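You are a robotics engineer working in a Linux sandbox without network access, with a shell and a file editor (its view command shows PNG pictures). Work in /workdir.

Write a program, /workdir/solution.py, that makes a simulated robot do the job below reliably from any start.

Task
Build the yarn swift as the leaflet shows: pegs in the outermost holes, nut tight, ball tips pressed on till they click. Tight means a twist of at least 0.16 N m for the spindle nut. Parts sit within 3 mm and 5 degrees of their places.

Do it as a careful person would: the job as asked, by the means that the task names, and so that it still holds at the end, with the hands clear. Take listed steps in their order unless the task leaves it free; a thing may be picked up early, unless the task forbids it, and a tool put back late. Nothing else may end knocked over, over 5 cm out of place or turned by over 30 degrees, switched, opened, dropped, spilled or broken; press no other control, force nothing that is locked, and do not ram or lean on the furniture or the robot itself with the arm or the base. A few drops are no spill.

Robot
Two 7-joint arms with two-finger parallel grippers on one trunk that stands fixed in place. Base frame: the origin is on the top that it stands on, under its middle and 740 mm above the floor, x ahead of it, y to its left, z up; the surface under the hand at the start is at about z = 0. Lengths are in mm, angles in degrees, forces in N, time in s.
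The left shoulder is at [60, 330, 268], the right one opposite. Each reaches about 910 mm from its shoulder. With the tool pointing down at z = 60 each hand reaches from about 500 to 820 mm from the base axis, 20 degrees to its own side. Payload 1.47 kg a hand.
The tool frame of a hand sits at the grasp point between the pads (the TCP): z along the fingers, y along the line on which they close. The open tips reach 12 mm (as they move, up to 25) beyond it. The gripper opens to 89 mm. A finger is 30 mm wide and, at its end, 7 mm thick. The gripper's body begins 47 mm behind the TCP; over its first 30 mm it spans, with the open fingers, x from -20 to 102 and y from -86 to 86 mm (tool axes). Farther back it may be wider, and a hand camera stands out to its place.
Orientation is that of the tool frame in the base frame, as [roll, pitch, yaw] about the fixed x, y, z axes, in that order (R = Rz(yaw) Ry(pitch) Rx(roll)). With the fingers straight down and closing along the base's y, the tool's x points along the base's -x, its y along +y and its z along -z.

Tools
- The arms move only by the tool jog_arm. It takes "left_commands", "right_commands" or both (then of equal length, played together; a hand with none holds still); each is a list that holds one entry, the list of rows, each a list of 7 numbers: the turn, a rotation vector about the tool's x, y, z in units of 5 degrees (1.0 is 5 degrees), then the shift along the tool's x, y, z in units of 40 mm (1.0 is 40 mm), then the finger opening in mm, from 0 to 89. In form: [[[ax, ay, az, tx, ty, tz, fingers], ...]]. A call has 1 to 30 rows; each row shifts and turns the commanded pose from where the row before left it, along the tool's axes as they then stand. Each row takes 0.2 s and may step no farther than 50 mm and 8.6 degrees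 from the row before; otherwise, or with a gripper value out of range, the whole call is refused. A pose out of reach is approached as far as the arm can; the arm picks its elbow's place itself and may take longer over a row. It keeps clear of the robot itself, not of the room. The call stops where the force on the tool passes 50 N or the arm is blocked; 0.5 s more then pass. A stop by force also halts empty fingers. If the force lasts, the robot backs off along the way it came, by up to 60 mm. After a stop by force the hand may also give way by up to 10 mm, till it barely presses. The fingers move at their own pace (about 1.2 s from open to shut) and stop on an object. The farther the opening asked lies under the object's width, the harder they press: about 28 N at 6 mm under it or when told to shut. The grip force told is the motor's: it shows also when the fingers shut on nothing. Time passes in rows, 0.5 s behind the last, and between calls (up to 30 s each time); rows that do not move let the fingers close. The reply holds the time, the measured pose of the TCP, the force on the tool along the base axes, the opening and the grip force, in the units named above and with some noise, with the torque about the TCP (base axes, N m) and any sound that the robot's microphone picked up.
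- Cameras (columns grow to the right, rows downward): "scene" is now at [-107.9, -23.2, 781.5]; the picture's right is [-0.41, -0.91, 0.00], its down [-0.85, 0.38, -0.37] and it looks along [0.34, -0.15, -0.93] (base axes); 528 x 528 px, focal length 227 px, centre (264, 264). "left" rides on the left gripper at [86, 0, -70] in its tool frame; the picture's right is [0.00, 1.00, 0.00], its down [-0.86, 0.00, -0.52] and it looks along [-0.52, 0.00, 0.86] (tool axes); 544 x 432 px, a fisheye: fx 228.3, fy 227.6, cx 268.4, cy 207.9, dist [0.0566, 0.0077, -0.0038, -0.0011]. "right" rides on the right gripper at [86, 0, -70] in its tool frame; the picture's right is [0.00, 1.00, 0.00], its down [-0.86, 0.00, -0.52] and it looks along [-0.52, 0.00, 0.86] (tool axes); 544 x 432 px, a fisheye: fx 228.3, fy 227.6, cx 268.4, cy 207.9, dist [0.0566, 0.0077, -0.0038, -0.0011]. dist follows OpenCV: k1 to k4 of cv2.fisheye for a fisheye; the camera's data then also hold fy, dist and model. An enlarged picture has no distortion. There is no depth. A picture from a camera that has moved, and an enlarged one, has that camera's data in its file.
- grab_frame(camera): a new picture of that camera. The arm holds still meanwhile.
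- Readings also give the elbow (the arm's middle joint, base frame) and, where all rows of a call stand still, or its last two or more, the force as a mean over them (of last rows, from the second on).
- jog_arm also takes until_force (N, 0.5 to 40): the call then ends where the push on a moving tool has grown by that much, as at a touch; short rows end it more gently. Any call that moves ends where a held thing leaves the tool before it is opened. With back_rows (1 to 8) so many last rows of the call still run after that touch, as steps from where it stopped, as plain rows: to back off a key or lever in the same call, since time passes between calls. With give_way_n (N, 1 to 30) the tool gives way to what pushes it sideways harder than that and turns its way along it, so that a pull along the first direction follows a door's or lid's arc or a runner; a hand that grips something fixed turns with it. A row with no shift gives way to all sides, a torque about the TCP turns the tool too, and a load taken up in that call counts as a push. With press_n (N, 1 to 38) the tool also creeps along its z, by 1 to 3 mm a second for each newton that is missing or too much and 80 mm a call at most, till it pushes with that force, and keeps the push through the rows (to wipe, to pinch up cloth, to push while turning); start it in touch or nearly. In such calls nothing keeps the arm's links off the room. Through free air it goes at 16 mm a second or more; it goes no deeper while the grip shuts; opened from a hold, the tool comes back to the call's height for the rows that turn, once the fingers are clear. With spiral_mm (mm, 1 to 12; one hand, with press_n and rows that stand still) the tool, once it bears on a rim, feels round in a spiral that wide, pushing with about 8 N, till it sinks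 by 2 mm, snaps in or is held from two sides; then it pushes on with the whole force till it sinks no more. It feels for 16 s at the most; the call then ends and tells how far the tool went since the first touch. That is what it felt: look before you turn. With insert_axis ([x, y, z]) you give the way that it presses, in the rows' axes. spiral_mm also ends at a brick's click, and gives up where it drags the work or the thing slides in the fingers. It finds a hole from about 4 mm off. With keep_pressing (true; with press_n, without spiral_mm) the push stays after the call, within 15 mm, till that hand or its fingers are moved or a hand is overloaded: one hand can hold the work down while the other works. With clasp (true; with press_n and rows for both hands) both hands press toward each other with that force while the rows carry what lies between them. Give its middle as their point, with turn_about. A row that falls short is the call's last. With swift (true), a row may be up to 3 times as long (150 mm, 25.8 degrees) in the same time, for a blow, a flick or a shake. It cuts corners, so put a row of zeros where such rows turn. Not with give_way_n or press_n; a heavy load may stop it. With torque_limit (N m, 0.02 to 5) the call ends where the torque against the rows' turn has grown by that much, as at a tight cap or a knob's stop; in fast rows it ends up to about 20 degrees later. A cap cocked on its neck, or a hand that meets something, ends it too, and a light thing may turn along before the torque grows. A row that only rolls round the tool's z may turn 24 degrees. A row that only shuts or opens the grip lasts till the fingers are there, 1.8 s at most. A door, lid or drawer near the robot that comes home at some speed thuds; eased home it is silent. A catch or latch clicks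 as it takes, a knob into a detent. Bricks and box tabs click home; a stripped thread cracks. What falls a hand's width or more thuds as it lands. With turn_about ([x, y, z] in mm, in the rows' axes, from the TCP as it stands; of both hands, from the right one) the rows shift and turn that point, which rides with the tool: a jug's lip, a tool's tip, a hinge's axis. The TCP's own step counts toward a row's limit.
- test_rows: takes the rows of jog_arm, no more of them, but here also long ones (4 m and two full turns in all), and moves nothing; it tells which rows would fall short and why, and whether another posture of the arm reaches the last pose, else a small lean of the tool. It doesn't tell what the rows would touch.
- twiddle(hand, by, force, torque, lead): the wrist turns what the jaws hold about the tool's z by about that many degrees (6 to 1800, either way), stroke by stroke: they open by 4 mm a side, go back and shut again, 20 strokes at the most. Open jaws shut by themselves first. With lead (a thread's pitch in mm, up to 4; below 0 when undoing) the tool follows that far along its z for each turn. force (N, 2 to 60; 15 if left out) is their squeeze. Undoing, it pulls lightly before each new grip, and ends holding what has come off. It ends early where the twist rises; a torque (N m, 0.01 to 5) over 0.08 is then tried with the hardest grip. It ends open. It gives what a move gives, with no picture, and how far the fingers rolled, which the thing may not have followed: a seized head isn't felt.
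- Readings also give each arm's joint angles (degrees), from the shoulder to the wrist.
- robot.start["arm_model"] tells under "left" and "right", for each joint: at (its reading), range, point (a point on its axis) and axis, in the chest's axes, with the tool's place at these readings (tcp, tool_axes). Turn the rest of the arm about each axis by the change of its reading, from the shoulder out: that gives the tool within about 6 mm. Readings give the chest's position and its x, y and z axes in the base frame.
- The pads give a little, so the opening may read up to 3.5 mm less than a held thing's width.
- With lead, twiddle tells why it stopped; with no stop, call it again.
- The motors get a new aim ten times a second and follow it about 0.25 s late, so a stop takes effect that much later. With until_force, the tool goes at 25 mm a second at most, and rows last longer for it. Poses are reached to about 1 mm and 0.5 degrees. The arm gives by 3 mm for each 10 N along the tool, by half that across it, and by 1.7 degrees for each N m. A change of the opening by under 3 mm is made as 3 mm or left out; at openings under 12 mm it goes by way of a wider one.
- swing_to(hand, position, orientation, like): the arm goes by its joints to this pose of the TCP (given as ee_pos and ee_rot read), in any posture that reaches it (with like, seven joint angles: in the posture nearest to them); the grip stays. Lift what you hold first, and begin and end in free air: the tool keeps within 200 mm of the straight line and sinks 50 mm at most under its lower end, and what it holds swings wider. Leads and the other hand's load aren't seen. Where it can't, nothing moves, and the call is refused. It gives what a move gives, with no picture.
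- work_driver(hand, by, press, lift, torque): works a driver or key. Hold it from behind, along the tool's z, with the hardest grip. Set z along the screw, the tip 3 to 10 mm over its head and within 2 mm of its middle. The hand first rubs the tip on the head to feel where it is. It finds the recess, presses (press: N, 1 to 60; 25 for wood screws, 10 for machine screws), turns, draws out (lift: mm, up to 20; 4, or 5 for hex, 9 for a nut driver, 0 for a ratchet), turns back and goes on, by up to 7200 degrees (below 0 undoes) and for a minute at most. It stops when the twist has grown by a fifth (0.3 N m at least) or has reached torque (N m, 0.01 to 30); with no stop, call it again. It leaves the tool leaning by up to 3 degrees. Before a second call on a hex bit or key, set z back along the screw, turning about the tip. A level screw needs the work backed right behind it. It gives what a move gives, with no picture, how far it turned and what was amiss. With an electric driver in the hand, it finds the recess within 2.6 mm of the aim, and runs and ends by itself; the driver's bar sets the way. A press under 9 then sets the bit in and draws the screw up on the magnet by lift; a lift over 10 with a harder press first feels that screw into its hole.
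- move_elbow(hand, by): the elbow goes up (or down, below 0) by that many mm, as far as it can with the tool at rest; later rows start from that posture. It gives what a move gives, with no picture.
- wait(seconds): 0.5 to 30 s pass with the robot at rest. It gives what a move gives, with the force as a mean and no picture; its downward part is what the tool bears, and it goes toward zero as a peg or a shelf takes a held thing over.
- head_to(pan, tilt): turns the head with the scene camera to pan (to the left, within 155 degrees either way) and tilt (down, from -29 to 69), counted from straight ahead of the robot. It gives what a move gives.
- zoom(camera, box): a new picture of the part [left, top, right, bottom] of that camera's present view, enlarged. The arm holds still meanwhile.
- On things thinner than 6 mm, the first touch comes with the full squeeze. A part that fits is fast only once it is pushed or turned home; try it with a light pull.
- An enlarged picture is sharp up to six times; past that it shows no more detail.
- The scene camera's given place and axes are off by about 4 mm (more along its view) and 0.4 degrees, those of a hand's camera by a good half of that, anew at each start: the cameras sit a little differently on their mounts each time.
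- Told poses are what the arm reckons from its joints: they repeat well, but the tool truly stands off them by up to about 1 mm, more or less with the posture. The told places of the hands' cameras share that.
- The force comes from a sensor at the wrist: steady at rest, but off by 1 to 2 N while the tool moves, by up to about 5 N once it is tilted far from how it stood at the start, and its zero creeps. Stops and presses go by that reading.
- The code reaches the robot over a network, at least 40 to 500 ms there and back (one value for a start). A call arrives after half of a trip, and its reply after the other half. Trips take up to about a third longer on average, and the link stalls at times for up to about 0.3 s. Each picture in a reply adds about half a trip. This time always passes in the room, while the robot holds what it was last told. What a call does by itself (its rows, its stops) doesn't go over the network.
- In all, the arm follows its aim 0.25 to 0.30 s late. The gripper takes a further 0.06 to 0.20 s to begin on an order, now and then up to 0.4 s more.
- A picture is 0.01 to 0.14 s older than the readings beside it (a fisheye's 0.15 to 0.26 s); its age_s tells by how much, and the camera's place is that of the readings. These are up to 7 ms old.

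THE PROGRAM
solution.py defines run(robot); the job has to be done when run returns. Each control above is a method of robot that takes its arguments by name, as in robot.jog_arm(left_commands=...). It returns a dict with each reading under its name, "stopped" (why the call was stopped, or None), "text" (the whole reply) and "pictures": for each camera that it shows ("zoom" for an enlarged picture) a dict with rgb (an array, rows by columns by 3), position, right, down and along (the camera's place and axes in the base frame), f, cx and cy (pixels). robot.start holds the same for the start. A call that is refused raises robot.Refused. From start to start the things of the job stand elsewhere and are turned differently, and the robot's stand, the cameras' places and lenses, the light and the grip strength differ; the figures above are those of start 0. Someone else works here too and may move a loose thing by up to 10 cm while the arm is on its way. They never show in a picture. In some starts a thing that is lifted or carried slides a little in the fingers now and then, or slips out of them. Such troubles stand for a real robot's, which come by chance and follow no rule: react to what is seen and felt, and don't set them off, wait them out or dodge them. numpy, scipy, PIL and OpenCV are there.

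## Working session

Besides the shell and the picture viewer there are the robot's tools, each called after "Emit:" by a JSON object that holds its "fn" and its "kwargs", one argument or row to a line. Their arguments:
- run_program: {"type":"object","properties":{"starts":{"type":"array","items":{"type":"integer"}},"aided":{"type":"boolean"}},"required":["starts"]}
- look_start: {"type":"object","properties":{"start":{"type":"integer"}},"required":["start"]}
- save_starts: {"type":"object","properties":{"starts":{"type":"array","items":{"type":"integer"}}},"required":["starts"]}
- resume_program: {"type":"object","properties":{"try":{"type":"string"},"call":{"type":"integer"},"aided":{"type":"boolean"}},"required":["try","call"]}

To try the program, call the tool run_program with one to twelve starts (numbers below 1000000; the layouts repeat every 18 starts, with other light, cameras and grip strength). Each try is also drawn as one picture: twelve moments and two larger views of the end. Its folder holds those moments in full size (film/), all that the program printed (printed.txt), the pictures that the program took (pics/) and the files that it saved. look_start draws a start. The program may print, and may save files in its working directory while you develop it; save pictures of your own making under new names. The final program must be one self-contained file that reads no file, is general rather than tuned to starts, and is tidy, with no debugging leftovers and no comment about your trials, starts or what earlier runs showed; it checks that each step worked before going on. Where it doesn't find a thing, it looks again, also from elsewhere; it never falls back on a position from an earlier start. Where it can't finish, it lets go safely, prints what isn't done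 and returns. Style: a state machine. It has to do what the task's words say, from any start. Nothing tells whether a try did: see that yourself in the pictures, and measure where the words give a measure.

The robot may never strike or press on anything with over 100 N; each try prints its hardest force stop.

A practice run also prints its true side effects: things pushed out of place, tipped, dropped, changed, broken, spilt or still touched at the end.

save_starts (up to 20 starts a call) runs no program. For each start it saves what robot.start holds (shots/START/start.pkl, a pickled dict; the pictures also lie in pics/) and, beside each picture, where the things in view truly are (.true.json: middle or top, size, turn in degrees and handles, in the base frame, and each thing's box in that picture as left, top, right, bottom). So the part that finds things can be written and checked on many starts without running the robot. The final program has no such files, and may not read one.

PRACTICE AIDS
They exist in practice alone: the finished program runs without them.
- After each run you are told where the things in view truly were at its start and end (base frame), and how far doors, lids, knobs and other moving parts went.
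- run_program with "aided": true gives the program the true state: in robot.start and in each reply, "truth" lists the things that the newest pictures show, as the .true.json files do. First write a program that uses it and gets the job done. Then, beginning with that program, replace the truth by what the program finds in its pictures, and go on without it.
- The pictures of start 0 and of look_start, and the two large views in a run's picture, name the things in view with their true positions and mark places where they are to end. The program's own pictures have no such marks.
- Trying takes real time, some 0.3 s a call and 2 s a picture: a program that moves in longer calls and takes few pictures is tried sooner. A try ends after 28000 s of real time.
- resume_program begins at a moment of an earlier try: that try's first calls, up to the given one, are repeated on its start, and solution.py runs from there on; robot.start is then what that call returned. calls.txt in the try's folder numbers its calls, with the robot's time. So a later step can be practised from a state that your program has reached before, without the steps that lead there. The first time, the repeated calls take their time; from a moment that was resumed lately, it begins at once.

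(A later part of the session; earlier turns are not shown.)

```bash
cd /workdir && cat src/20_vision.py; cat dev/trailer.py; cat dev/build.py; cat dev/lg.sh dev/pushes.sh
```

```text
# ---------------------------------------------------------------- pictures

# Colours as log(R/G), log(G/B) and log(G) against the table's: (middle, spread).
COLOURS = {
    'table': ((0, 0, -.1), (.09, .09, .7)),
    'white': ((.17, .2, .7), (.08, .09, .3)),
    'paper': ((.2, .27, .45), (.08, .1, .35)),
    'pine': ((.32, .48, .5), (.09, .14, .3)),
    'walnut': ((.42, .32, -.3), (.12, .11, .45)),
    'oak': ((.4, .52, -.15), (.1, .13, .4)),
    'cherry': ((.68, .52, -.4), (.13, .18, .5)),
    'red': ((1.08, .24, -.7), (.22, .14, .6)),
    'brass': ((.45, 1.15, -.1), (.17, .35, .6)),
}
TO_TONES = np.array([[1, 0, 0], [-1, 1, 1], [0, -1, 0]], np.float32)


def sample(image, pixels):
    """The image at pixel places of any shape; NaN outside of it."""
    spots = pixels.reshape(-1, pixels.shape[-2], 2).astype(np.float32)
    found = cv2.remap(image, spots, None, cv2.INTER_LINEAR, borderValue=(np.nan,) * 4)
    return found.reshape(pixels.shape[:-1] + image.shape[2:])


class Picture:
    """A pinhole picture, its camera's told pose and the correction of that pose."""

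    def __init__(self, data, mount=np.eye(4), gripper=None):
        self.gripper = gripper
        axes = np.stack([data['right'], data['down'], data['along']], 1)
        self.told = frame(data['position'], Rot.from_matrix(axes).as_matrix())
        self.pose = self.told @ mount
        self.focal, self.centre = data['f'], np.array([data['cx'], data['cy']]) - .5
        self.rgb = np.asarray(data['rgb'], np.float32)

    def project(self, points):
        local = (points - place_of(self.pose)) @ self.pose[:3, :3]
        return self.focal * local[..., :2] / np.maximum(local[..., 2:], 1e-3) + self.centre

    def scale(self, point):
        """Pixels per mm at a point."""
        return self.focal / ((point - place_of(self.pose)) @ self.pose[:3, 2])

    def hides(self, points):
        """Which points lie behind the fingers or the body of the camera's own gripper."""
        if self.gripper is None:
            return np.zeros(len(points), bool)
        tool, opening, reach = self.gripper
        points, eye = carry(inv(tool), points), carry(inv(tool), place_of(self.pose))
        x, y, z = np.moveaxis(eye + (points - eye)[:, None] * np.linspace(.3, 1, 60)[:, None], -1, 0)
        out = abs(y) - opening / 2
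        finger = (abs(x) < 16) & (z < reach + 1) & (out > -.5) & (out < np.interp(z, (-30, -5, reach), (45, 14, 9)))
        return np.any(finger | (x < 21) & (z < -45), 1)

    def tones(self, blur):
        return np.log(cv2.GaussianBlur(self.rgb, (0, 0), blur) + 6) @ TO_TONES

    def table_tone(self):
        """The tone of the blue table top, which serves as the white balance."""
        tones = self.tones(2)[::4, ::4].reshape(-1, 3)
        warmth = tones[:, 0] + tones[:, 1]
        return np.median(tones[warmth < np.percentile(warmth, 8) + .13], 0)

    def slopes(self, blur):
        """Structure tensor (xx, xy, yy) of the colour, with light and shade counting less."""
        image = np.log(cv2.GaussianBlur(self.rgb, (0, 0), blur) + 20) @ TO_TONES
        image *= np.float32([1, 1, .4]) * blur
        dy, dx = np.gradient(image, axis=(0, 1))
        return np.stack([(dx * dx).sum(2), (dx * dy).sum(2), (dy * dy).sum(2)], 2)


def likeness(tones, *colours):
    """How much each tone looks like one of the colours, from 0 to 1."""
    miss = np.min([np.sum(((tones - COLOURS[c][0]) / COLOURS[c][1]) ** 2, -1) for c in colours], 0)
    return np.nan_to_num(1 / (1 + (miss / 5) ** 3)).astype(np.float32)


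# ---------------------------------------------------------------- finding things from afar

# Seen from above at a height: a rectangle, or a disc (no width), of some colours on the table.
# A sighting counts from the least score on.
Patch = namedtuple('Patch', 'colours height length width least')
PATCHES = {
    'foot': Patch(('walnut',), 18, 300, 40, .66),
    'arm': Patch(('pine',), 15, 440, 34, .6),
    'rack': Patch(('oak', 'cherry'), 20, 232, 50, .5),
    'leaflet': Patch(('paper',), 0, 420, 10, .6),
    'spacer': Patch(('cherry',), 20, 40, 0, .6),
    'washer': Patch(('white',), 6, 32, 0, .75),
    'nut': Patch(('brass',), 8, 26, 0, .55),
    'ball': Patch(('red',), 12, 26, 0, .4),
    'peg': Patch(('cherry',), 9, 108, 14, .6),
    'tipped base': Patch(('walnut',), 30, 300, 24, .66),
}
CELL = 2.5
Sighting = namedtuple('Sighting', 'score pose')


def patch_points(kind):
    """Sample points inside a thing's patch and around it."""
    length, width = PATCHES[kind].length, PATCHES[kind].width
    if not width:
        rim = flat(np.arange(0, 360, 22.5))[:, :2]
        return (np.vstack([rim * length * .27, rim * length * .38]),
                np.vstack([rim * (length * .62 + 4), rim * (length * .62 + 8)]))
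    along = np.linspace(4 - length / 2, length / 2 - 4, 16)
    ends = [(s * (length / 2 + gap), 0) for s in (1, -1) for gap in (6, 9, 12, 16)]
    if kind == 'leaflet':
        return np.array([(x, 5) for x in along]), np.array([(x, -9) for x in along] + ends)
    inside = [(x, s * (width / 2 - 5)) for x in along for s in (1, -1)]
    return np.array(inside), np.array([(x, s * (width / 2 + 9)) for x in along for s in (1, -1)] + ends)


def sight(picture, kind, count, strictness):
    """The best places of a kind of thing in a picture from high up."""
    colours, height, length, width, least = PATCHES[kind]
    eye = place_of(picture.pose)
    corner = np.array([-300., eye[1] - 700])
    cells = np.stack(np.meshgrid(np.arange(450), np.arange(560), indexing='ij'), -1)
    ground = np.dstack([corner + CELL * cells, np.full(cells.shape[:2], height)])
    tones = sample(picture.tones(.8), picture.project(ground)) - picture.table_tone()
    own = likeness(tones, *colours)
    around = likeness(tones, 'table', *(('cherry',) if kind == 'rack' else ()))
    inside, outside = patch_points(kind)

    def rate(spots, yaws):
        turns = upright((0, 0, 0), yaws)[:, :2, :2] / CELL
        means = [np.nan_to_num(sample(image, (spots[:, None] + points @ turns.transpose(0, 2, 1))[..., ::-1])).mean(1)
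                 for image, points in ((own, inside), (around, outside))]
        return means[0] * means[1]

    step = 2 if width else 1
    seeds = np.argwhere(cv2.blur(own, (5, 5))[::step, ::step] > .25)[:30000] * step
    if not len(seeds):
        return []
    yaws = [0] if not width else np.arange(-140, -39, 3) if kind == 'leaflet' else np.arange(0, 180, 3)
    scores = np.array([rate(seeds, np.full(len(seeds), yaw)) for yaw in yaws])
    best, found = scores.max(0), []
    fine = lattice(*[np.linspace(-3, 3, 13)] * 2, np.linspace(-3, 3, 13) if width else [0])
    while len(found) < count and best.max() > .15:
        i = best.argmax()
        trials = fine + [*seeds[i], yaws[scores[:, i].argmax()]]
        rates = rate(trials[:, :2], trials[:, 2])
        x, y, yaw = trials[rates >= rates.max() * .97].mean(0)
        pose = upright([*(corner + CELL * np.array([x, y])), 0], yaw)
        found.append(Sighting(float(rates.max()), pose))
        local = abs((seeds - [x, y]) * CELL @ pose[:2, :2])
        best[(local[:, 0] < length * .7) & (local[:, 1] < (width or length) * .7)] = 0
    return [s for s in found if s.score > least * strictness]


def table_sides(pictures):
    """The y of the table's right and left edge, as far as the pictures show it."""
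    ys = np.arange(-1300., 1300, 10)
    ground = np.stack(np.meshgrid(np.arange(0., 700, 10), ys, [0.]), -1)[:, :, 0]
    blue = np.max([likeness(sample(p.tones(.8), p.project(ground)) - p.table_tone(), 'table') for p in pictures], 0)
    rows = ys[np.sum(blue > .6, 1) >= 8]
    if not len(rows):
        raise Trouble('the table is not in view')
    return rows.min(), rows.max()


# ---------------------------------------------------------------- measuring from near by

def outline(solids, pose, eye):
    """Points on the edges that an eye sees of a body, and their directions, in its own frame."""
    eye = carry(inv(pose), eye)
    points, tangents = (np.vstack(v) for v in zip(*(e for s in solids for e in s.edges(eye))))
    rays = points[:, None] + unit(eye - points)[:, None] * np.geomspace(1.2, 110, 22)[:, None]
    seen = ~np.any([s.holds(rays).any(1) for s in solids], 0)
    return points[seen], tangents[seen]


def edge_strength(slopes, pixels, normals):
    xx, xy, yy = np.moveaxis(sample(slopes, pixels), -1, 0)
    u, v = normals[..., 0], normals[..., 1]
    across = np.maximum(xx * u * u + 2 * xy * u * v + yy * v * v, 0)
    return np.sqrt(across) - np.sqrt(np.maximum(xx + yy - across, 0))


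class Trace:
    """A body's outline in one picture, and the picture's edges next to it."""
    MARGIN = 6

    def __init__(self, picture, solids, pose):
        self.picture = picture
        points, tangents = outline(solids, pose, place_of(picture.pose))
        pixels = picture.project(carry(pose, points))
        inside = np.all((pixels > self.MARGIN) & (pixels < len(picture.rgb) - self.MARGIN), 1)
        inside &= ~picture.hides(carry(pose, points))
        self.points, self.pixels = points[inside], pixels[inside]
        ahead = picture.project(carry(pose, self.points + .1 * tangents[inside])) - self.pixels
        self.normals = unit(ahead[:, ::-1] * [1, -1])
        self.scale = picture.scale(carry(pose, self.points))

    def snap(self, slopes, span):
        """Takes for each point the strongest edge within span mm across the outline."""
        offsets = np.linspace(-span, span, 33)
        steps = self.normals[:, None] * (self.scale[:, None] * offsets)[..., None]
        strength = np.nan_to_num(edge_strength(slopes, self.pixels[:, None] + steps, self.normals[:, None]))
        peaks = np.zeros_like(strength)
        middle = strength[:, 1:-1]
        peaks[:, 1:-1] = middle * ((middle >= strength[:, 2:]) & (middle >= strength[:, :-2]))
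        rows, best = np.arange(len(peaks)), (peaks * (1 - .6 * (offsets / span) ** 2)).argmax(1)
        self.edges = self.pixels + steps[rows, best]
        self.weights = np.clip(peaks[rows, best] / .02 - .2, 0, 1)

    def misses(self, pose):
        pixels = self.picture.project(carry(pose, self.points))
        return np.sum((pixels - self.edges) * self.normals, 1) / self.scale


Fit = namedtuple('Fit', 'pose support traces')


def fit(pictures, solids, guess, spread, search, about=np.eye(4)):
    """Lays a body's outline on the edges in the pictures.

    spread tells how far the pose may be off, as shift and turn of a frame about that rides on the body.
    The shifts up to search (by axis) are tried out first. support is the share of the outline found.
    """
    spread, six = np.array(spread, float), np.zeros(6)
    free = spread > 0
    traces = [Trace(p, solids, guess) for p in pictures]
    if min(len(t.points) for t in traces) < 12:
        return Fit(guess, 0., traces)
    step = max(.5, max(search) / 20)
    grid = lattice(*[np.arange(-(s // step), s // step + 1) * step for s in search])
    score = 0
    for t in traces:
        few = slice(None, None, 1 + len(t.points) // 250)
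        pixels = t.picture.project(carry(guess, t.points[few] + grid[:, None] @ about[:3, :3].T))
        blur = max(1.2, .8 * step * np.median(t.scale))
        strength = np.nan_to_num(edge_strength(t.picture.slopes(blur), pixels, t.normals[few]))
        score = score + (strength / (abs(strength) + .04)).mean(1)
    six[:3] = grid[np.argmax(score)]
    slopes = [p.slopes(1.5) for p in pictures]

    def pose_at(values):
        six[free] = values
        return guess @ about @ nudge(six) @ inv(about)

    def residuals(values):
        pose = pose_at(values)
        return np.concatenate([t.weights * t.misses(pose) for t in traces] + [.25 * values / spread[free]])

    pose = guess @ about @ nudge(six) @ inv(about)
    for span in (2.5, 1.6, 1., .7):
        traces = [Trace(p, solids, pose) for p in pictures]
        if min(len(t.points) for t in traces) < 12:
            return Fit(guess, 0., traces)
        for t, s in zip(traces, slopes):
            t.snap(s, span)
        pose = pose_at(least_squares(residuals, six[free], loss='cauchy', f_scale=span / 4, max_nfev=12).x)
    support = min(np.mean(t.weights * (abs(t.misses(pose)) < .5)) for t in traces)
    return Fit(pose, float(support), traces)


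def shows(picture, solids, pose):
    """The share of a body's outline that the picture shows at a pose."""
    trace = Trace(picture, solids, pose)
    if len(trace.points) < 12:
        return 0.
    trace.snap(picture.slopes(1.5), 1.5)
    return float(np.mean(trace.weights * (abs(trace.misses(pose)) < 1.2)))


def best_turn(picture, solids, pose, span):
    """The pose, turned about its z by up to span, at which a body's outline lies best on the picture's edges."""
    slopes, poses = picture.slopes(3), pose @ upright((0, 0, 0), np.arange(-span, span + .1, .75))

    def score(trial):
        trace = Trace(picture, solids, trial)
        if len(trace.points) < 12:
            return -1
        strength = np.nan_to_num(edge_strength(slopes, trace.pixels[None], trace.normals))
        return np.mean(strength / (abs(strength) + .04))

    return max(poses, key=score)


def fit_rest(picture, part):
    """The fit of that way to rest on the table which explains most of a part's edges."""
    ground, fits = part.ground, []
    for tilt in RESTS[part.name]:
        rest, turned = resting(part.name, tilt), bool(tilt % 180)
        spread = (8, 8, 0, 0, 0, 8 * bool(turned or part.kind.length))
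        for yaw in range(0, 360, 360 if not turned else 90 if part.name in ('base', 'peg') else 15):
            guess = ground @ upright((0, 0, 0), yaw) @ rest
            fits.append(fit([picture], part.kind.solids, guess, spread, (15, 15, 0), inv(rest)))
    return max(fits, key=lambda f: len(f.traces[0].points) * (f.support - .5) + 4 * f.pose[2, 2] - 99 * (not f.support))


def fit_mount(pictures, solids, guess):
    """Corrects a camera's place on its hand from pictures of one body: the correction and the body's pose."""
    spread = np.array([2.5] * 3 + [.25] * 3 + [30, 30, .3, 5])
    values = np.zeros(10)

    def pose_at(v):
        for picture in pictures:
            picture.pose = picture.told @ nudge(v[:6])
        return guess @ upright(v[6:9], v[9])

    def residuals(v):
        pose = pose_at(v)
        return np.concatenate([t.weights * t.misses(pose) for t in traces] + [.5 * v / spread])

    for search in (10, 2):
        pose = pose_at(values)
        fits = [fit([p], solids, pose, (5, 5, 1.5, 0, 0, 2), (search, search, 0)) for p in pictures]
        traces = [f.traces[0] for f in fits if f.support > .35]
        if len(traces) < 3:
            raise Trouble('the spindle is not seen well enough to check the camera')
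        values = least_squares(residuals, values, loss='soft_l1', f_scale=.25, max_nfev=30).x
    return nudge(values[:6]), pose_at(values)


# ======== development wrapper
import builtins, pickle, io, base64, zlib, time, traceback, os
np.set_printoptions(precision=1, suppress=True, linewidth=200)
_log = open('log.txt', 'w')
def log(*a): builtins.print(*a, file=_log, flush=True)
def print(*a): log('PRINT', *a); builtins.print(*a)
_G = globals(); _N = {'calls': 0, 'fits': 0, 'sheet': []}
class _Proxy:
    def __init__(s, r): s._r = r; s.start = r.start; s.Refused = r.Refused
    def __getattr__(s, name):
        def f(**k):
            _N['calls'] += 1
            h = k.get('hand') or k.get('camera') or ('left' if 'left_commands' in k else 'right')
            try: o = getattr(s._r, name)(**k)
            except s.Refused as e: log(' ', _N['calls'], name, 'REFUSED', e); raise
            if name in ('zoom', 'grab_frame'): return o
            ex = {a: b for a, b in k.items() if 'commands' not in a and a not in ('hand', 'position', 'orientation', 'like')}
            g = lambda w: np.array(o[h + '_' + w])
            txt = [l for l in o['text'].split('\n') if l.strip() and not l.startswith(('left_', 'right_', 'chest', 'head pan', 'time_s', 'right joints', 'left joints'))]
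            log(' ', _N['calls'], '%.0fs' % o['time_s'], name[:5], h[0], len(k[h + '_commands'][0]) if name == 'jog_arm' else '', ex or '', g('ee_pos'), g('ee_rot'), 'F', g('contact_force'), 'T', (g('ft_torque') * 100).round().astype(int), 'w', g('width'), g('finger_force'), *[t[:22] if 'changed by as much' in t else t for t in txt])
            return o
        return f
class _P(pickle.Pickler):
    def persistent_id(s, o):
        if isinstance(o, _Proxy): return 'robot'
        if isinstance(o, type) and _G.get(o.__name__) is o: return o.__name__
class _U(pickle.Unpickler):
    def persistent_load(s, i): return s.robot if i == 'robot' else _G[i]
def _draw(p, solids, pose, text):
    im = p.rgb.astype(np.uint8)[..., ::-1].copy()
    for u in Trace(p, solids, pose).pixels: cv2.circle(im, tuple(int(v * 16) for v in u), 24, (0, 255, 0), -1, cv2.LINE_AA, 4)
    cv2.putText(im, text, (4, 28), 0, .9, (0, 255, 255), 2); return im
_fit = fit
def fit(pictures, solids, guess, spread, search, *k):
    r = _fit(pictures, solids, guess, spread, search, *k); _N['fits'] += 1
    who = traceback.extract_stack()[-2].name
    if who.startswith('<'): who = traceback.extract_stack()[-3].name
    log('  fit', _N['fits'], who, 'sup %.2f' % r.support, 'n', len(r.traces[0].points), 'at', place_of(r.pose), 'd', place_of(inv(guess) @ r.pose), turn_between(guess, r.pose))
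    cv2.imwrite('fit_%03d.jpg' % _N['fits'], _draw(pictures[0], solids, r.pose, '%d %s %.2f' % (_N['fits'], who, r.support)))
    _FITS.append((_N['fits'], _N['calls'], [(p.told, p.pose, p.gripper) for p in pictures], guess, r.pose, spread, search, [(type(x).__name__, tuple(x)) for x in solids])); pickle.dump(_FITS, open('fits.pkl', 'wb'))
    return r
_FITS = []
_shows = shows
def shows(*a):
    r = _shows(*a); log('  shows %.2f' % r); return r
_fit_mount = fit_mount
def fit_mount(*a):
    m, p = _fit_mount(*a); log('  mount', place_of(m), (turn_between(np.eye(4), m) * 10), 'body', place_of(p), yaw_of(p)); return m, p
_follow = Push.follow
def _f(s, poses):
    _follow(s, poses); log('     push F %.1f h %.1f' % (s.force, s.height), np.array(s.drift), 'rock' if traceback.extract_stack()[-2].name == 'rock' else '')
Push.follow = _f
def _wrap(name):
    f = getattr(Job, name)
    def g(self):
        if not _N.get('depth'):
            b = io.BytesIO(); _P(b).dump((self, name)); open('state_%04d.pkl' % _N['calls'], 'wb').write(b.getvalue())
        log('STATE', name, 'call', _N['calls'], 'built', len(self.built), self.part.name if self.part else '')
        try: return f(self)
        except Trouble as t: log('TROUBLE', t); raise
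    g.__name__ = name; setattr(Job, name, g)
import inspect, re
for _n in _STATES: _wrap(_n)
_run = run
def run(robot):
    r = _Proxy(robot)
    try:
        if _RESUME:
            u = _U(io.BytesIO(zlib.decompress(base64.b64decode(_RESUME[1])))); u.robot = r; job, name = u.load(); _N['calls'] = _RESUME[0]
            if 'experiment' in _G: return experiment(job, name)
            if hasattr(job, 'run'): return job.run(getattr(job, name))
            state = getattr(job, name)
            while state: state = state()
        else: _run(r)
    except Exception:
        log(traceback.format_exc()); builtins.print(traceback.format_exc()[-400:])
import sys,glob,re,base64,zlib
# build.py final | dev [rundir call [experiment.py]]
src=''.join(open(f).read() for f in sorted(glob.glob('/workdir/src/*.py')))
if sys.argv[1]!='final':
    states=re.findall(r'    def (\w+)\(self\):',src[src.index('# -- states'):])
    states=[s for s in states if s not in('seat_pose','let_go')]
    res=None
    if len(sys.argv)>2:
        c=int(sys.argv[3]); res=(c,base64.b64encode(zlib.compress(open(glob.glob(f'/workdir/runs/{sys.argv[2]}*/state_{c:04d}.pkl')[0],'rb').read())).decode())
    src+=f'\n_STATES={states}\n_RESUME={res!r}\n'+open('/workdir/dev/trailer.py').read()
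    if len(sys.argv)>4: src+=open(sys.argv[4]).read()
compile(src,'solution.py','exec'); open('/workdir/solution.py','w').write(src)
#!/bin/bash
# lg.sh run [from-pattern]
sed 's/  */ /g; s/\[ /[/g; s/ \]/]/g; s/until_force/uf/; s/jog_a/j/' /workdir/runs/$1/log.txt | grep -v "^ File\|^ ~\|^ state\|^ try\|^ else\|^ raise\|^Traceback\|^ while" | cut -c1-${2:-220}
#!/bin/bash
# one line for each push
awk '/^STATE (push_in|press_home)/{printf "\n%s c%s b%s %s:",$2,$4,$6,$7} /push F/{printf " %s/%s%s",$3,$5,($NF=="rock"?"r":"")} /heard:/{printf " <%s>",$NF} /^TROUBLE/{printf " !!"} /fit .*measure_(load|seat)/&&/sup/{last=$0}' /workdir/runs/$1/log.txt; echo
```

```bash
cd /workdir && cat dev/lib.py; ls runs; ls runs/035*/ | head -30; dev/lg.sh 035 200 | grep -v fit_rest | tail -120
```

```text
import glob, json, sys, time, pickle, os
for _f in sorted(glob.glob('/workdir/src/*.py')): exec(compile(open(_f).read(), _f, 'exec'))
np.set_printoptions(precision=2, suppress=True, linewidth=160)
def load(f):
    c=json.load(open(f[:-4]+'.json'))
    for k in ('position','right','down','along','dist'):
        if k in c: c[k]=np.array(c[k],float)
    c['rgb']=cv2.imread(f)[...,::-1].copy(); return c
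def pic(run,i,mount=np.eye(4)): return Picture(load(glob.glob(f'/workdir/runs/{run}*/pics/{i:03d}_*.png')[0]),mount)
def draw(p,solids,pose,text=''):
    im=p.rgb.astype(np.uint8)[...,::-1].copy(); t=Trace(p,solids,pose)
    for u in t.pixels: cv2.circle(im,tuple(int(v*16) for v in u),22,(0,255,0),-1,cv2.LINE_AA,4)
    cv2.putText(im,text,(4,22),0,.7,(0,255,255),2); return im
def sheet(ims,cols,size,out='/workdir/tmp/a.png'):
    ims=[cv2.resize(i,(size,size*i.shape[0]//i.shape[1]),interpolation=cv2.INTER_AREA) for i in ims]
    ims+=[0*ims[0]]*(-len(ims)%cols)
    cv2.imwrite(out,np.vstack([np.hstack(ims[i:i+cols]) for i in range(0,len(ims),cols)]))
class FakeRobot:
    class Refused(Exception): pass
    def __init__(s,st): s.start=pickle.load(open(f'/workdir/shots/{st}/start.pkl','rb'))
def fake_room(st):
    r=FakeRobot(st); rd={k:v for k,v in r.start.items() if k!='pictures'}
    hands=[Hand(r,n,rd) for n in('left','right')]; room=Room(hands,pickle.load(open('/workdir/tmp/sides.pkl','rb'))[st]); room.parts=[]
    L=pickle.load(open('/workdir/tmp/layouts.pkl','rb'))[st]
    for k,v in L.items():
        v=sorted(v,key=lambda p:p[1,3]); names={'foot':['base','foot'],'arm':['lower arm','upper arm']}.get(k,[k]*4)
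        room.parts+=[Part(n,p) for n,p in zip(names,v)]
    room.parts+=[Part('peg',L['rack'][0]@frame((x,0,22))) for x in RACK_PLACES]
    return room
def topview(room,extra=(),text=''):
    im=np.full((300,620,3),255,np.uint8); y0=room.table_sides[1]+60
    def px(p): return (int((y0-p[1])*.4),int((650-p[0])*.4))
    def box(o,c):
        h=np.array(o.half,float)
        if h[0]==0 and abs(o.pose[2,2])<.5: cv2.line(im,px(carry(o.pose,-h)),px(carry(o.pose,h)),(0,160,0),5)
        elif h[0]==0: cv2.circle(im,px(place_of(o.pose)),int(o.radius*.4),c,1)
        else: cv2.polylines(im,[cv2.convexHull(np.array([px(carry(o.pose,h*[a,b,d])) for a in(-1,1) for b in(-1,1) for d in(-1,1)]))],True,c,1)
    for o in room.walls()+MAST+room.columns(): box(o,(0,0,0))
    for p in room.parts:
        for o in obstacles_of(p.name,p.pose): box(o,(0,0,200) if p.name=='ball' else (150,80,0))
    for n,p in extra:
        for o in obstacles_of(n,p): box(o,(0,160,0))
    cv2.putText(im,text,(4,18),0,.55,(0,0,0),1); return im
def state(run,call):
    G=globals()
    class U(pickle.Unpickler):
        def persistent_load(s,i): return None if i=='robot' else G[i]
    return U(open(glob.glob(f'/workdir/runs/{run}*/state_{call:04d}.pkl')[0],'rb')).load()[0]
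def logged(run,n):
    """picture, solids, guess, result of a logged fit"""
    d=glob.glob(f'/workdir/runs/{run}*')[0]
    rec=[r for r in pickle.load(open(d+'/fits.pkl','rb')) if r[0]==n][0]; told,pose,gr=rec[2][0]
    best=None
    for f in glob.glob(d+'/pics/*zoom.json'):
        c=json.load(open(f)); e=norm(np.array(c['position'])-place_of(told))+norm(np.array(c['along'])-told[:3,2])*50
        if e<.5:
            P=Picture(load(f[:-5]+'.png'),inv(told)@pose,gr); k=(abs(P.project(carry(rec[4],[0,0,np.mean([s[1][0] if s[0]=='Drum' else 10 for s in rec[7]])]))-272).max())
            if best is None or k<best[0]: best=(k,P)
    return best[1],[globals()[a](*b) for a,b in rec[7]],rec[3],rec[4]
from scipy.spatial import cKDTree
def dims(factory,views,free=None):
    """views: (picture, pose, free axes 'xyz')"""
    d=np.array(factory.__defaults__,float); d0=d.copy(); poses=[v[1] for v in views]
    for it in range(7):
        T=[]
        for k,(P,_,ax) in enumerate(views):
            r=fit([P],factory(*d),poses[k],[5*('x' in ax),5*('y' in ax),5*('z' in ax),0,0,0],(3*('x' in ax),3*('y' in ax),0) if it==0 else (0,0,0)); poses[k]=r.pose
            t=Trace(P,factory(*d),r.pose); t.snap(P.slopes(1.3),1.4 if it<3 else .6); T.append(t)
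        def res(v):
            out=[]
            for k,(P,_,ax) in enumerate(views):
                t=T[k]; X=poses[k]@frame(v[len(d)+3*k:][:3]*[a in ax for a in 'xyz']); eye=carry(inv(X),place_of(P.pose))
                pts,tg=(np.vstack(a) for a in zip(*(e for s in factory(*v[:len(d)]) for e in s.edges(eye))))
                _,j=cKDTree(pts).query(t.points); pts,tg=pts[j],tg[j]
                u=P.project(carry(X,pts)); n=unit((P.project(carry(X,pts+.1*tg))-u)[:,::-1]*[1,-1]); n*=np.sign(np.sum(n*t.normals,1))[:,None]
                out.append(t.weights*np.sum((u-t.edges)*n,1)/t.scale)
            return np.concatenate(out)
        v=np.r_[d,np.zeros(3*len(views))]; r=res(v); J=np.clip(np.stack([(res(v+1e-3*e)-r)/1e-3 for e in np.eye(len(v))],1),-4,4); w=1/(1+(r/.3)**2)
        v=v-np.linalg.solve(J.T@(w[:,None]*J)+.3*np.eye(len(v)),J.T@(w*r)); d=v[:len(d)]
        poses=[X@frame(v[len(d)+3*k:][:3]) for k,X in enumerate(poses)]
    print(factory.__name__,dict(zip(factory.__code__.co_varnames,d.round(2).tolist())))
    ims=[]
    for (P,G,ax),X in zip(views,poses):
        r=fit([P],factory(*d),X,[5,5,5,0,0,0],(0,0,0)); print('  ',place_of(X),place_of(inv(G)@X),'free',place_of(inv(X)@r.pose),'%.2f'%r.support); ims.append(draw(P,factory(*d),X))
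    return ims
def gather(runs,want):
    """(run, fit number, who, picture, solids, result) of logged fits for which want(who, solids, rec) holds"""
    out=[]
    for d in runs:
        recs=pickle.load(open(d+'/fits.pkl','rb')); pics=[(f,json.load(open(f))) for f in sorted(glob.glob(d+'/pics/*zoom.json'))]
        who={int(l.split()[1]):l.split()[2] for l in open(d+'/log.txt') if l.startswith('  fit ')}
        for r in recs:
            S=[globals()[a](*b) for a,b in r[7]]
            if not want(who[r[0]],S,r): continue
            told,pose,gr=r[2][0]; best=None
            for f,c in pics:
                if norm(np.array(c['position'])-place_of(told))+norm(np.array(c['along'])-told[:3,2])*50<.05:
                    P=Picture(load(f[:-5]+'.png'),inv(told)@pose,gr); best=P
            if best: out.append((d[-2:],r[0],who[r[0]],best,S,r[4]))
    return out
001_start0
003_start0
004_start17
005_start17
006_start17
007_start17
008_start17
009_start0
009_start1
009_start2
009_start3
009_start4
009_start5
009_start6
009_start7
009_start8
010_start10
010_start11
010_start12
010_start13
010_start14
010_start15
010_start16
010_start17
010_start9
011_start12
012_start12
013_start16
013_start3
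014_start16
015_start16
016_start16
017_start16
018_start16
019_start16
020_start16
021_start16
022_start16
023_start16
024_start16
025_start16
026_start16
027_start16
028_start16
029_start0
029_start1
029_start16
029_start2
029_start3
030_start2
031_start10
033_start19
033_start20
033_start21
033_start22
033_start23
033_start24
033_start28
033_start29
033_start30
033_start31
033_start34
033_start35
034_start21
035_start21
calls.txt
film
film.png
fit_001.jpg
fit_002.jpg
fit_003.jpg
fit_004.jpg
fit_005.jpg
fit_006.jpg
fit_007.jpg
fit_008.jpg
fit_009.jpg
fit_010.jpg
fit_011.jpg
fit_012.jpg
fit_013.jpg
fit_014.jpg
fit_015.jpg
fit_016.jpg
fit_017.jpg
fit_018.jpg
fit_019.jpg
fit_020.jpg
fit_021.jpg
fit_022.jpg
fit_023.jpg
fit_024.jpg
fit_025.jpg
fit_026.jpg
fit_027.jpgsed: can't read /workdir/runs/035/log.txt: No such file or directory
```

```bash
cd /workdir && dev/lg.sh 035_start21 210 | grep -v fit_rest | awk '/STATE push_in/{c++} c>=7' | head -150; dev/pushes.sh 035_start21
```

```text
STATE push_in call 709 built 14 ball
 710 1149s j l 2 [446. 503.8 225.] [179.7 0.1 86.6] F [0.3 0.8 -0.4] T [-12 5 0] w 26.8 27.5
 711 1150s j l 2 [446. 503.8 216.4] [179.8 0.1 86.6] F [0.3 0.9 -0.2] T [-13 5 0] w 26.8 27.6
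 712 1151s j l 1 [445.7 503.6 224.5] [179.7 0.1 86.6] F [-0.1 1.3 -0.3] T [-19 -2 0] w 26.8 28.3
 713 1152s j l 2 [445.5 503.5 217.2] [179.8 0.1 86.6] F [0.2 0.8 -0.1] T [-13 3 1] w 26.8 28.4
 714 1154s j l 4 [445.7 503.7 213.4] [179.7 0.1 86.6] F [0.1 0.9 -0.2] T [-14 3 0] w 26.8 28.3
 715 1156s j l 10 [453.3 510.7 198.1] [-176.9 2.9 86.7] F [0.1 0.8 0.2] T [-15 8 0] w 26.8 27.8
 push F 0.4 h 11.8 [-1.1 -1.3] 
 716 1158s j l 2 [454.6 513. 194.6] [-176.8 3.5 86.7] F [0.4 0.8 1.7] T [-14 8 0] w 26.8 27.7
 push F 1.9 h 9.1 [0.2 1.] 
 717 1158s j l 2 [455.7 512.3 193.5] [-176.4 3.8 86.7] F [0.7 1.5 2.3] T [-17 7 1] w 26.8 27.9
 push F 2.5 h 8.2 [1.2 0.2] 
 718 1160s j l 2 [454.4 512.7 192.3] [-176.4 3.8 86.8] F [0.1 1. 2.9] T [-15 0 1] w 26.8 28.5
 push F 3.1 h 7.2 [-0.1 0.6] 
 719 1161s j l 2 [454.4 512.8 191.2] [-176.4 3.8 86.8] F [0.3 1.1 3.2] T [-16 4 0] w 26.8 28.0
 push F 3.4 h 6.2 [-0.1 0.7] 
 720 1162s j l 2 [454.4 512.4 190.4] [-176.4 3.7 86.8] F [0.8 1.5 3.9] T [-14 3 1] w 26.8 27.3
 push F 4.1 h 5.7 [-0.2 0.2] 
 721 1165s j l 12 [446.2 504.1 209.3] [-179.9 0.1 86.6] F [0.2 1. -0.3] T [-17 4 0] w 26.8 27.6
 fit 207 measure_load sup 0.83 n 64 at [446. 504.8 183.4] d [-0. 0.3 0.1] [0. 0. 0.]
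STATE press_home call 722 built 14 ball
 723 1166s j l 2 [446.2 504.2 209.2] [-179.9 0.1 86.6] F [0.1 1.1 -0.1] T [-16 2 0] w 39.2 0.1
 724 1168s j l 3 [445.6 504.1 251.5] [-179.9 0.1 86.6] F [0. 1.1 -0.3] T [-17 0 -1] w 39.2 0.1
 725 1170s j l 2 [445.8 504.2 251.7] [-179.9 0.1 86.6] F [0.2 1. -0.2] T [-16 4 -1] w 0.0 20.2
 726 1170s j l 1 [446. 504. 246.7] [-179.9 0.1 86.6] F [0.2 0.8 -0.5] T [-13 4 0] w 0.0 20.5
 727 1171s j l 2 [446.3 504.3 238.4] [-179.9 0.1 86.6] F [0.1 1. -0.4] T [-15 2 1] w 0.0 20.6
 728 1172s j l 1 [445.5 504.3 247.1] [-179.9 0.1 86.6] F [0.1 0.8 -0.5] T [-13 1 -1] w 0.0 20.4
 729 1173s j l 2 [445.5 505.3 238.4] [-179.9 0.1 86.6] F [0.2 1. -0.4] T [-14 4 0] w 0.0 20.5
 730 1174s j l 1 [446. 504. 247.1] [-179.9 0.1 86.6] F [-0.1 0.7 -0.4] T [-11 -1 0] w 0.0 20.1
 731 1175s j l 2 [445.4 503.4 238.8] [-179.9 0.1 86.6] F [0.2 0.9 -0.3] T [-14 5 0] w 0.0 20.0
 732 1177s j l 7 [445.8 504.4 232.6] [-179.9 0.1 86.6] F [-0.1 1. -0.1] T [-17 -1 0] w 0.0 20.5
 733 1180s j l 10 [454.6 512.7 217.1] [-177. 2.9 86.7] F [0.2 0.7 0.1] T [-15 6 1] w 0.0 20.2
 push F 0.2 h 8.6 [-1.1 -1.1] 
 734 1181s j l 2 [456.2 514.7 213.4] [-176.8 3.6 86.7] F [0.8 1.6 2.4] T [-19 6 1] w 0.0 21.5
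 push F 2.5 h 6.0 [0.2 0.6] 
 735 1182s j l 2 [456.5 515.4 211.] [-176.6 3.8 86.8] F [0.9 1.2 4.2] T [-10 3 0] w 0.0 22.8
 push F 4.3 h 4.3 [0.3 1.1] 
 736 1183s j l 2 [457.4 515.4 209.5] [-176.6 3.7 86.8] F [0.6 1.4 5.7] T [-13 2 1] w 0.0 21.7
 push F 5.8 h 3.4 [1. 0.9] 
 737 1184s j l 2 [457.6 515.5 207.2] [-176.6 3.7 86.9] F [1.1 2.1 7.3] T [-18 7 1] w 0.0 21.6
 push F 7.4 h 1.8 [1. 0.8] 
 738 1185s j l 2 [457.1 515.2 204.3] [-176.3 4. 87.] F [1.3 1.9 7.] T [-13 5 0] w 0.0 21.9 heard: snap
 push F 7.1 h -1.3 [0.8 0.7] 
 739 1188s j l 12 [445.6 505.2 225.2] [-179.8 0.2 86.5] F [0.3 0.8 -0.5] T [-13 5 0] w 0.0 20.5
 740 1190s j l 3 [445.9 505.2 255.2] [-179.9 0.1 86.5] F [0.9 1.3 -0.1] T [-18 12 1] w 0.0 20.6
STATE check call 740 built 14 ball
 741 1191s j l 2 [445.6 505.1 254.8] [-180. 0.1 86.5] F [0.2 1. -0.4] T [-15 3 0] w 40.0 0.1
 742 1192s j l 1 [445.3 504.8 251.5] [-180. 0.1 86.5] F [0. 0.8 -0.4] T [-13 1 0] w 40.0 0.1
 fit 208 check sup 0.97 n 64 at [444.5 503.4 177.5] d [-1.2 1.1 0.] [0. 0. 0.]
STATE tick_off call 743 built 14 ball
STATE choose call 743 built 15 ball
STATE approach call 743 built 15 ball
 744 1194s swing l [474.8 181.8 290.2] [-180. -0.4 43.6] F [0.3 0.7 -0.2] T [-12 5 0] w 40.0 0.0
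 745 1196s swing l [197.4 -43.7 99.] [-179.8 12.2 -75.] F [0.3 0.8 -0.3] T [-11 5 1] w 40.0 0.0
 746 1197s j l 2 [197.7 -43.6 99.] [-179.8 12.1 -74.9] F [0.2 1. -0.5] T [-12 2 1] w 42.8 0.1
 fit 209 fitted sup 0.00 n 70 at [196.1 -38.6 0.] d [0. -0. 0.] [0. 0. 0.]
TROUBLE the ball is not where it was seen
PRINT the ball is not where it was seen
STATE recover call 747 built 15 ball
 748 1198s j l 1 [197.7 -43.6 99.1] [-179.8 12.1 -74.9] F [0.3 0.8 -0.4] T [-11 4 1] w 42.8 0.0
STATE search call 748 built 15 
 749 1201s swing l [464.9 296.6 346.2] [-178.9 6.3 -6.7] F [0.3 0.8 -0.3] T [-12 6 0] w 42.8 0.1
 750 1204s swing l [185.8 546.9 560.] [179.8 0.1 59.9] F [0. 0.9 -0.4] T [-13 1 0] w 42.8 0.0
 751 1206s swing r [309.8 -38.1 429.4] [179.7 0.2 0.1] F [-0.8 0.6 -0.5] T [-5 -16 2] w 44.0 0.1
STATE choose call 752 built 15 
 753 1209s swing r [311.1 -329.3 559.1] [-179.9 0. 0.1] F [-0.9 0.1 -0.2] T [1 -15 3] w 44.0 0.0
STATE approach call 753 built 15 ball
 754 1211s swing l [446.3 244. 342.] [178.2 6.2 -1.7] F [0.4 1.1 -0.2] T [-17 7 1] w 42.8 0.0
 755 1213s swing l [104.3 -38.6 97.8] [-180. 12.2 -60.] F [0.4 0.9 -0.3] T [-13 7 2] w 42.8 0.1
 756 1215s j l 2 [103.7 -38.2 99.3] [179.8 12.2 -59.9] F [0.4 0.9 -0.6] T [-11 8 2] w 42.8 0.0
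 fit 260 fitted sup 0.86 n 71 at [97.3 -32.6 0.] d [0. -0. 0.] [0. 0. 0.]
STATE pick call 757 built 15 ball
 758 1220s j l 1 [100. -36.9 73.8] [179.9 12.3 -59.9] F [0.4 0.7 -0.5] T [-8 7 2] w 42.8 0.1
 759 1222s j l 6 {'uf': 8} [99.5 -37. 38.8] [179.8 12.3 -59.9] F [0.5 0.8 -0.5] T [-12 8 3] w 42.8 0.1
 760 1223s j l 1 [99.8 -36.8 40.6] [179.8 12.2 -59.9] F [0.6 0.8 -0.3] T [-10 9 2] w 42.8 0.2
 761 1224s j l 2 [99.8 -36.8 32.6] [179.8 12.2 -59.9] F [0.4 0.8 -0.2] T [-11 7 2] w 42.8 0.0
 762 1225s j l 2 [99.6 -36.8 28.7] [179.8 12.2 -59.9] F [0.4 0.9 -0.5] T [-13 7 2] w 42.8 0.1
 763 1227s j l 2 [99.6 -36.7 28.7] [179.8 12.2 -59.9] F [0.4 0.9 -0.2] T [-12 5 3] w 26.8 27.8
 fit 261 measure_load sup 0.80 n 60 at [97.1 -33.2 0.] d [0.6 -0.3 0.] [0. 0. 0.]
 765 1229s j l 6 [99.8 -37.3 53.5] [179.8 12.2 -59.9] F [0.5 0.7 -0.7] T [-9 9 3] w 26.8 27.6
 766 1230s j l 4 [100. -36.8 99.3] [179.8 12.2 -59.9] F [0.5 0.7 -0.5] T [-8 8 1] w 26.8 27.6
STATE bring call 766 built 15 ball
 767 1232s swing l [154.2 234.9 266.2] [179.8 11.8 -49.2] F [0.6 0.9 -0.6] T [-12 10 3] w 26.8 28.0
 fit 262 measure_load sup 0.87 n 60 at [151.6 238. 236.8] d [-0. 0.5 -0.7] [0. 0. 0.]
 fit 263 measure_seat sup 0.96 n 68 at [155.5 231.1 88.] d [8.7 0.9 0.] [0. 0. 0.]
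STATE push_in call 769 built 15 ball
 770 1234s j l 2 [158.1 228.3 227.6] [179.9 11.8 -49.2] F [0.4 0.8 -0.5] T [-10 9 2] w 26.8 27.9
 771 1235s j l 2 [158.2 228.2 220.1] [179.9 11.8 -49.2] F [0.3 0.8 -0.5] T [-12 6 2] w 26.8 27.6
 772 1236s j l 4 [158.3 228.2 216.5] [179.9 11.8 -49.2] F [0.4 1. -0.4] T [-14 6 2] w 26.8 28.1
 773 1239s j l 10 [150.3 221. 202.3] [-175.7 12.2 -47.8] F [0.6 0.7 0.2] T [-6 5 2] w 26.8 27.7
 push F 0.6 h 12.3 [1. 1.9] 
 774 1240s j l 2 [149.2 218.8 198.4] [-174.8 12.5 -47.6] F [0.4 0.7 2.] T [-9 6 2] w 26.8 27.8
 push F 2.4 h 9.3 [0. -0.2] 
 775 1241s j l 2 [149.1 218.5 197.2] [-174.9 12.5 -47.6] F [0.2 0.5 2.4] T [-9 9 3] w 26.8 28.0
 push F 2.8 h 8.3 [-0.1 -0.5] 
 776 1242s j l 2 [148.8 218.2 195.7] [-174.6 12.4 -47.8] F [0.3 0.9 3.1] T [-8 7 2] w 26.8 28.3
 push F 3.5 h 7.1 [-0.3 -0.8] 
 777 1243s j l 2 [149.3 218.8 195.5] [-174.7 12.3 -47.8] F [-0.3 0.2 3.9] T [-12 9 3] w 26.8 28.1
 push F 4.3 h 7.1 [0.3 -0.] 
 778 1244s j l 2 [149.2 218.6 194.4] [-174.7 12.3 -47.8] F [-0.3 0.3 5.3] T [-11 4 2] w 26.8 27.9
 push F 5.7 h 6.5 [0.4 -0.] 
 779 1245s j l 2 [148.5 218.2 193.5] [-174.1 12.1 -47.7] F [0.1 0.5 6.] T [-10 7 2] w 26.8 27.8
 push F 6.4 h 5.9 [-0.2 -0.4] 
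 780 1248s j l 12 [158. 228.4 212.8] [179.9 12.2 -49.] F [0.7 0.9 -0.3] T [-13 12 2] w 26.8 27.2
 fit 264 measure_load sup 0.88 n 60 at [155.4 231.7 183.6] d [0. 0.1 0.2] [0. 0. 0.]
STATE press_home call 781 built 15 ball
 782 1250s j l 2 [157.9 228.4 212.7] [179.9 12.2 -49.] F [0.5 1.1 -0.5] T [-16 9 2] w 39.6 0.0
 783 1251s j l 3 [157.9 228.1 251.8] [179.9 12.2 -49.] F [0.5 0.8 -0.6] T [-11 8 2] w 39.6 0.0
 784 1253s j l 2 [158. 228. 251.8] [179.9 12.2 -49.] F [0.7 0.9 -0.9] T [-12 12 2] w 0.0 22.8
 785 1254s j l 1 [159.4 226.3 245.3] [-180. 15. -49.] F [0.8 0.8 -0.3] T [-12 12 3] w 0.0 22.6
 786 1255s j l 2 [159.4 226.4 237.3] [-180. 15. -49.] F [0.8 1.2 -0.3] T [-17 12 5] w 0.0 22.8
 787 1257s j l 7 [159.7 226. 230.3] [-180. 15. -49.] F [0.7 0.8 0.2] T [-13 9 3] w 0.0 22.8
 788 1260s j l 10 [151.5 218.2 216.3] [-175.5 15.6 -47.8] F [0.6 0.7 1.4] T [-13 9 4] w 0.0 22.1
 push F 1.2 h 8.5 [1.6 1.7] 
 789 1261s j l 2 [149.8 216. 211.6] [-174.7 15.4 -47.6] F [0.9 0.1 3.] T [-6 10 2] w 0.0 21.7
 push F 2.8 h 4.7 [-0.1 -0.4] 
 790 1262s j l 2 [149.8 216.1 208.3] [-174.7 15.4 -47.6] F [0.7 0. 3.1] T [-6 11 3] w 0.0 22.1
 push F 2.9 h 1.4 [-0.2 -0.5] 
 791 1263s j l 2 [150.4 216.6 206.5] [-174.7 15.5 -47.6] F [0.2 0. 4.6] T [-5 10 3] w 0.0 22.1
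 push F 4.4 h 0.1 [0.5 0.2] 
 792 1264s j l 2 [149.7 216.8 202.3] [-174.2 15.5 -47.4] F [0.4 0.8 -0.8] T [-7 6 1] w 0.0 22.7
 push F -1.0 h -6.0 [-1.5 -1.] 
 793 1267s j l 12 [160.5 227.4 218.5] [179.9 15. -49.] F [0.3 0.8 -0.3] T [-12 5 2] w 0.0 22.8
 794 1268s j l 3 [160.3 227.6 248.5] [180. 15. -49.] F [0.3 1. -0.3] T [-14 5 2] w 0.0 22.7
TROUBLE the ball does not go home
PRINT the ball does not go home
STATE recover call 794 built 15 ball
 795 1270s j l 2 [160.3 227.6 248.2] [180. 15. -49.] F [0.6 0.9 -0.6] T [-11 10 3] w 42.0 0.1
 796 1271s j l 4 [160.3 227.5 266.7] [180. 15. -49.] F [0.5 0.6 -0.5] T [-8 9 1] w 42.0 0.2
STATE check call 796 built 15 ball
 797 1272s j l 2 [160.3 227.4 266.6] [180. 15. -49.] F [0.8 0.4 -0.5] T [-5 13 2] w 39.2 0.0
 798 1274s j l 2 [160.6 227. 251.3] [180. 15.1 -49.] F [0.7 0.7 -0.5] T [-10 12 3] w 39.2 0.0
 fit 265 check sup 0.24 n 78 at [159.2 233.7 187.2] d [0.5 4.4 4.7] [0. 0. 0.]
 800 1276s j l 5 [160.4 226.7 251.1] [171.3 12.2 -84.8] F [0.5 0.7 -0.6] T [-9 8 1] w 39.2 0.0
 fit 266 check sup 0.23 n 74 at [161.6 224.1 180.8] d [9.3 -0. -1.7] [0. 0. 0.]
TROUBLE the ball is not in its place
PRINT the ball is not in its place
STATE recover call 801 built 15 ball
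 802 1277s j l 3 [159.9 227.4 266.8] [171.4 12.2 -84.7] F [0.4 0.7 -0.5] T [-10 7 2] w 39.2 0.0
STATE search call 802 built 15 
 803 1279s swing l [310.5 231.3 430.3] [-179.9 -0.1 0.3] F [0. 0.8 -0.2] T [-10 1 0] w 39.2 0.1
STATE choose call 804 built 15 
 805 1281s swing l [310. 417.7 500.1] [-179.8 0. 30.3] F [-0.1 0.9 -0.4] T [-14 -2 0] w 39.2 0.0
 806 1283s swing l [184.8 546.5 560.5] [179.9 -0.2 60.] F [0.2 1. -0.1] T [-16 5 -1] w 39.2 0.0
TROUBLE the ball cannot be brought to its place
PRINT the ball cannot be brought to its place
STATE recover call 806 built 15 
 807 1286s j l 1 [185.2 546.3 560.3] [180. -0.1 59.9] F [0. 1. -0.4] T [-14 1 0] w 39.2 0.1
STATE choose call 807 built 15 
TROUBLE the ball cannot be brought to its place
 !!
push_in c383 b8 peg: 0.6/15.2 1.8/11.4 3.7/9.4 4.2/7.3 4.2/6.0 4.4/3.9
press_home c398 b8 peg: -0.1/7.8 1.4/4.8 4.1/3.8 4.2/0.8 5.5/0.2 8.3/0.1 11.6/-0.0 14.5/-0.2 17.9/0.2 19.3/-0.2
push_in c438 b9 peg: 0.8/15.5 3.7/13.1 5.4/12.1 5.8/10.9 6.7/10.9 7.4/10.3 9.4/9.2 10.4/8.2 11.6/7.6 12.5/7.1 12.3/5.8 12.2/4.7 12.3/4.3 12.2/2.4
press_home c459 b9 peg: 0.6/9.2 1.3/4.6 3.5/4.0 5.4/3.2 8.4/2.6 11.7/2.4 12.9/-0.7 15.9/-0.8 17.5/-1.3 18.6/-1.3
push_in c497 b10 peg: 1.1/15.4 2.6/12.6 3.5/11.1 5.2/9.8 5.8/8.6 6.1/8.3 6.7/7.7 7.1/7.2 8.2/6.4 8.9/5.0 9.0/3.3
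press_home c515 b10 peg: 0.4/9.0 3.1/6.1 4.4/5.1 6.9/4.6 9.2/3.1 9.2/-0.0 10.1/-1.4 11.8/-1.7 14.3/-2.4 16.9/-2.7 18.5/-2.9
push_in c555 b11 peg: 0.9/15.3 3.2/12.1 4.8/10.1 5.5/9.0 6.4/8.1 6.6/7.5 7.5/6.2 8.5/4.8 8.7/3.0
press_home c569 b11 peg: 0.5/8.6 3.5/5.7 6.4/4.3 8.5/2.9 8.5/-0.7 10.0/-1.6 12.8/-2.2 16.5/-2.5 19.0/-2.7
push_in c610 b12 ball: 0.4/12.1 1.9/9.0 2.8/7.6 3.2/7.2 3.4/6.8 4.0/5.8
press_home c621 b12 ball: 0.5/8.5 3.8/6.0 5.8/4.8 7.4/3.8 9.6/2.8 <snap> 9.7/-0.4
push_in c659 b13 ball: 0.5/11.9 2.4/9.3 3.1/8.5 3.6/7.2 4.1/6.8 4.8/6.2 5.9/5.7
press_home c671 b13 ball: 0.6/8.1 2.5/4.9 5.4/4.0 8.0/2.8 9.6/2.0 <snap> 9.5/-1.7
push_in c709 b14 ball: 0.4/11.8 1.9/9.1 2.5/8.2 3.1/7.2 3.4/6.2 4.1/5.7
press_home c722 b14 ball: 0.2/8.6 2.5/6.0 4.3/4.3 5.8/3.4 7.4/1.8 <snap> 7.1/-1.3 !!
push_in c769 b15 ball: 0.6/12.3 2.4/9.3 2.8/8.3 3.5/7.1 4.3/7.1 5.7/6.5 6.4/5.9
press_home c781 b15 ball: 1.2/8.5 2.8/4.7 2.9/1.4 4.4/0.1 -1.0/-6.0 !! !! !! !! !! !! !! !! !!
```

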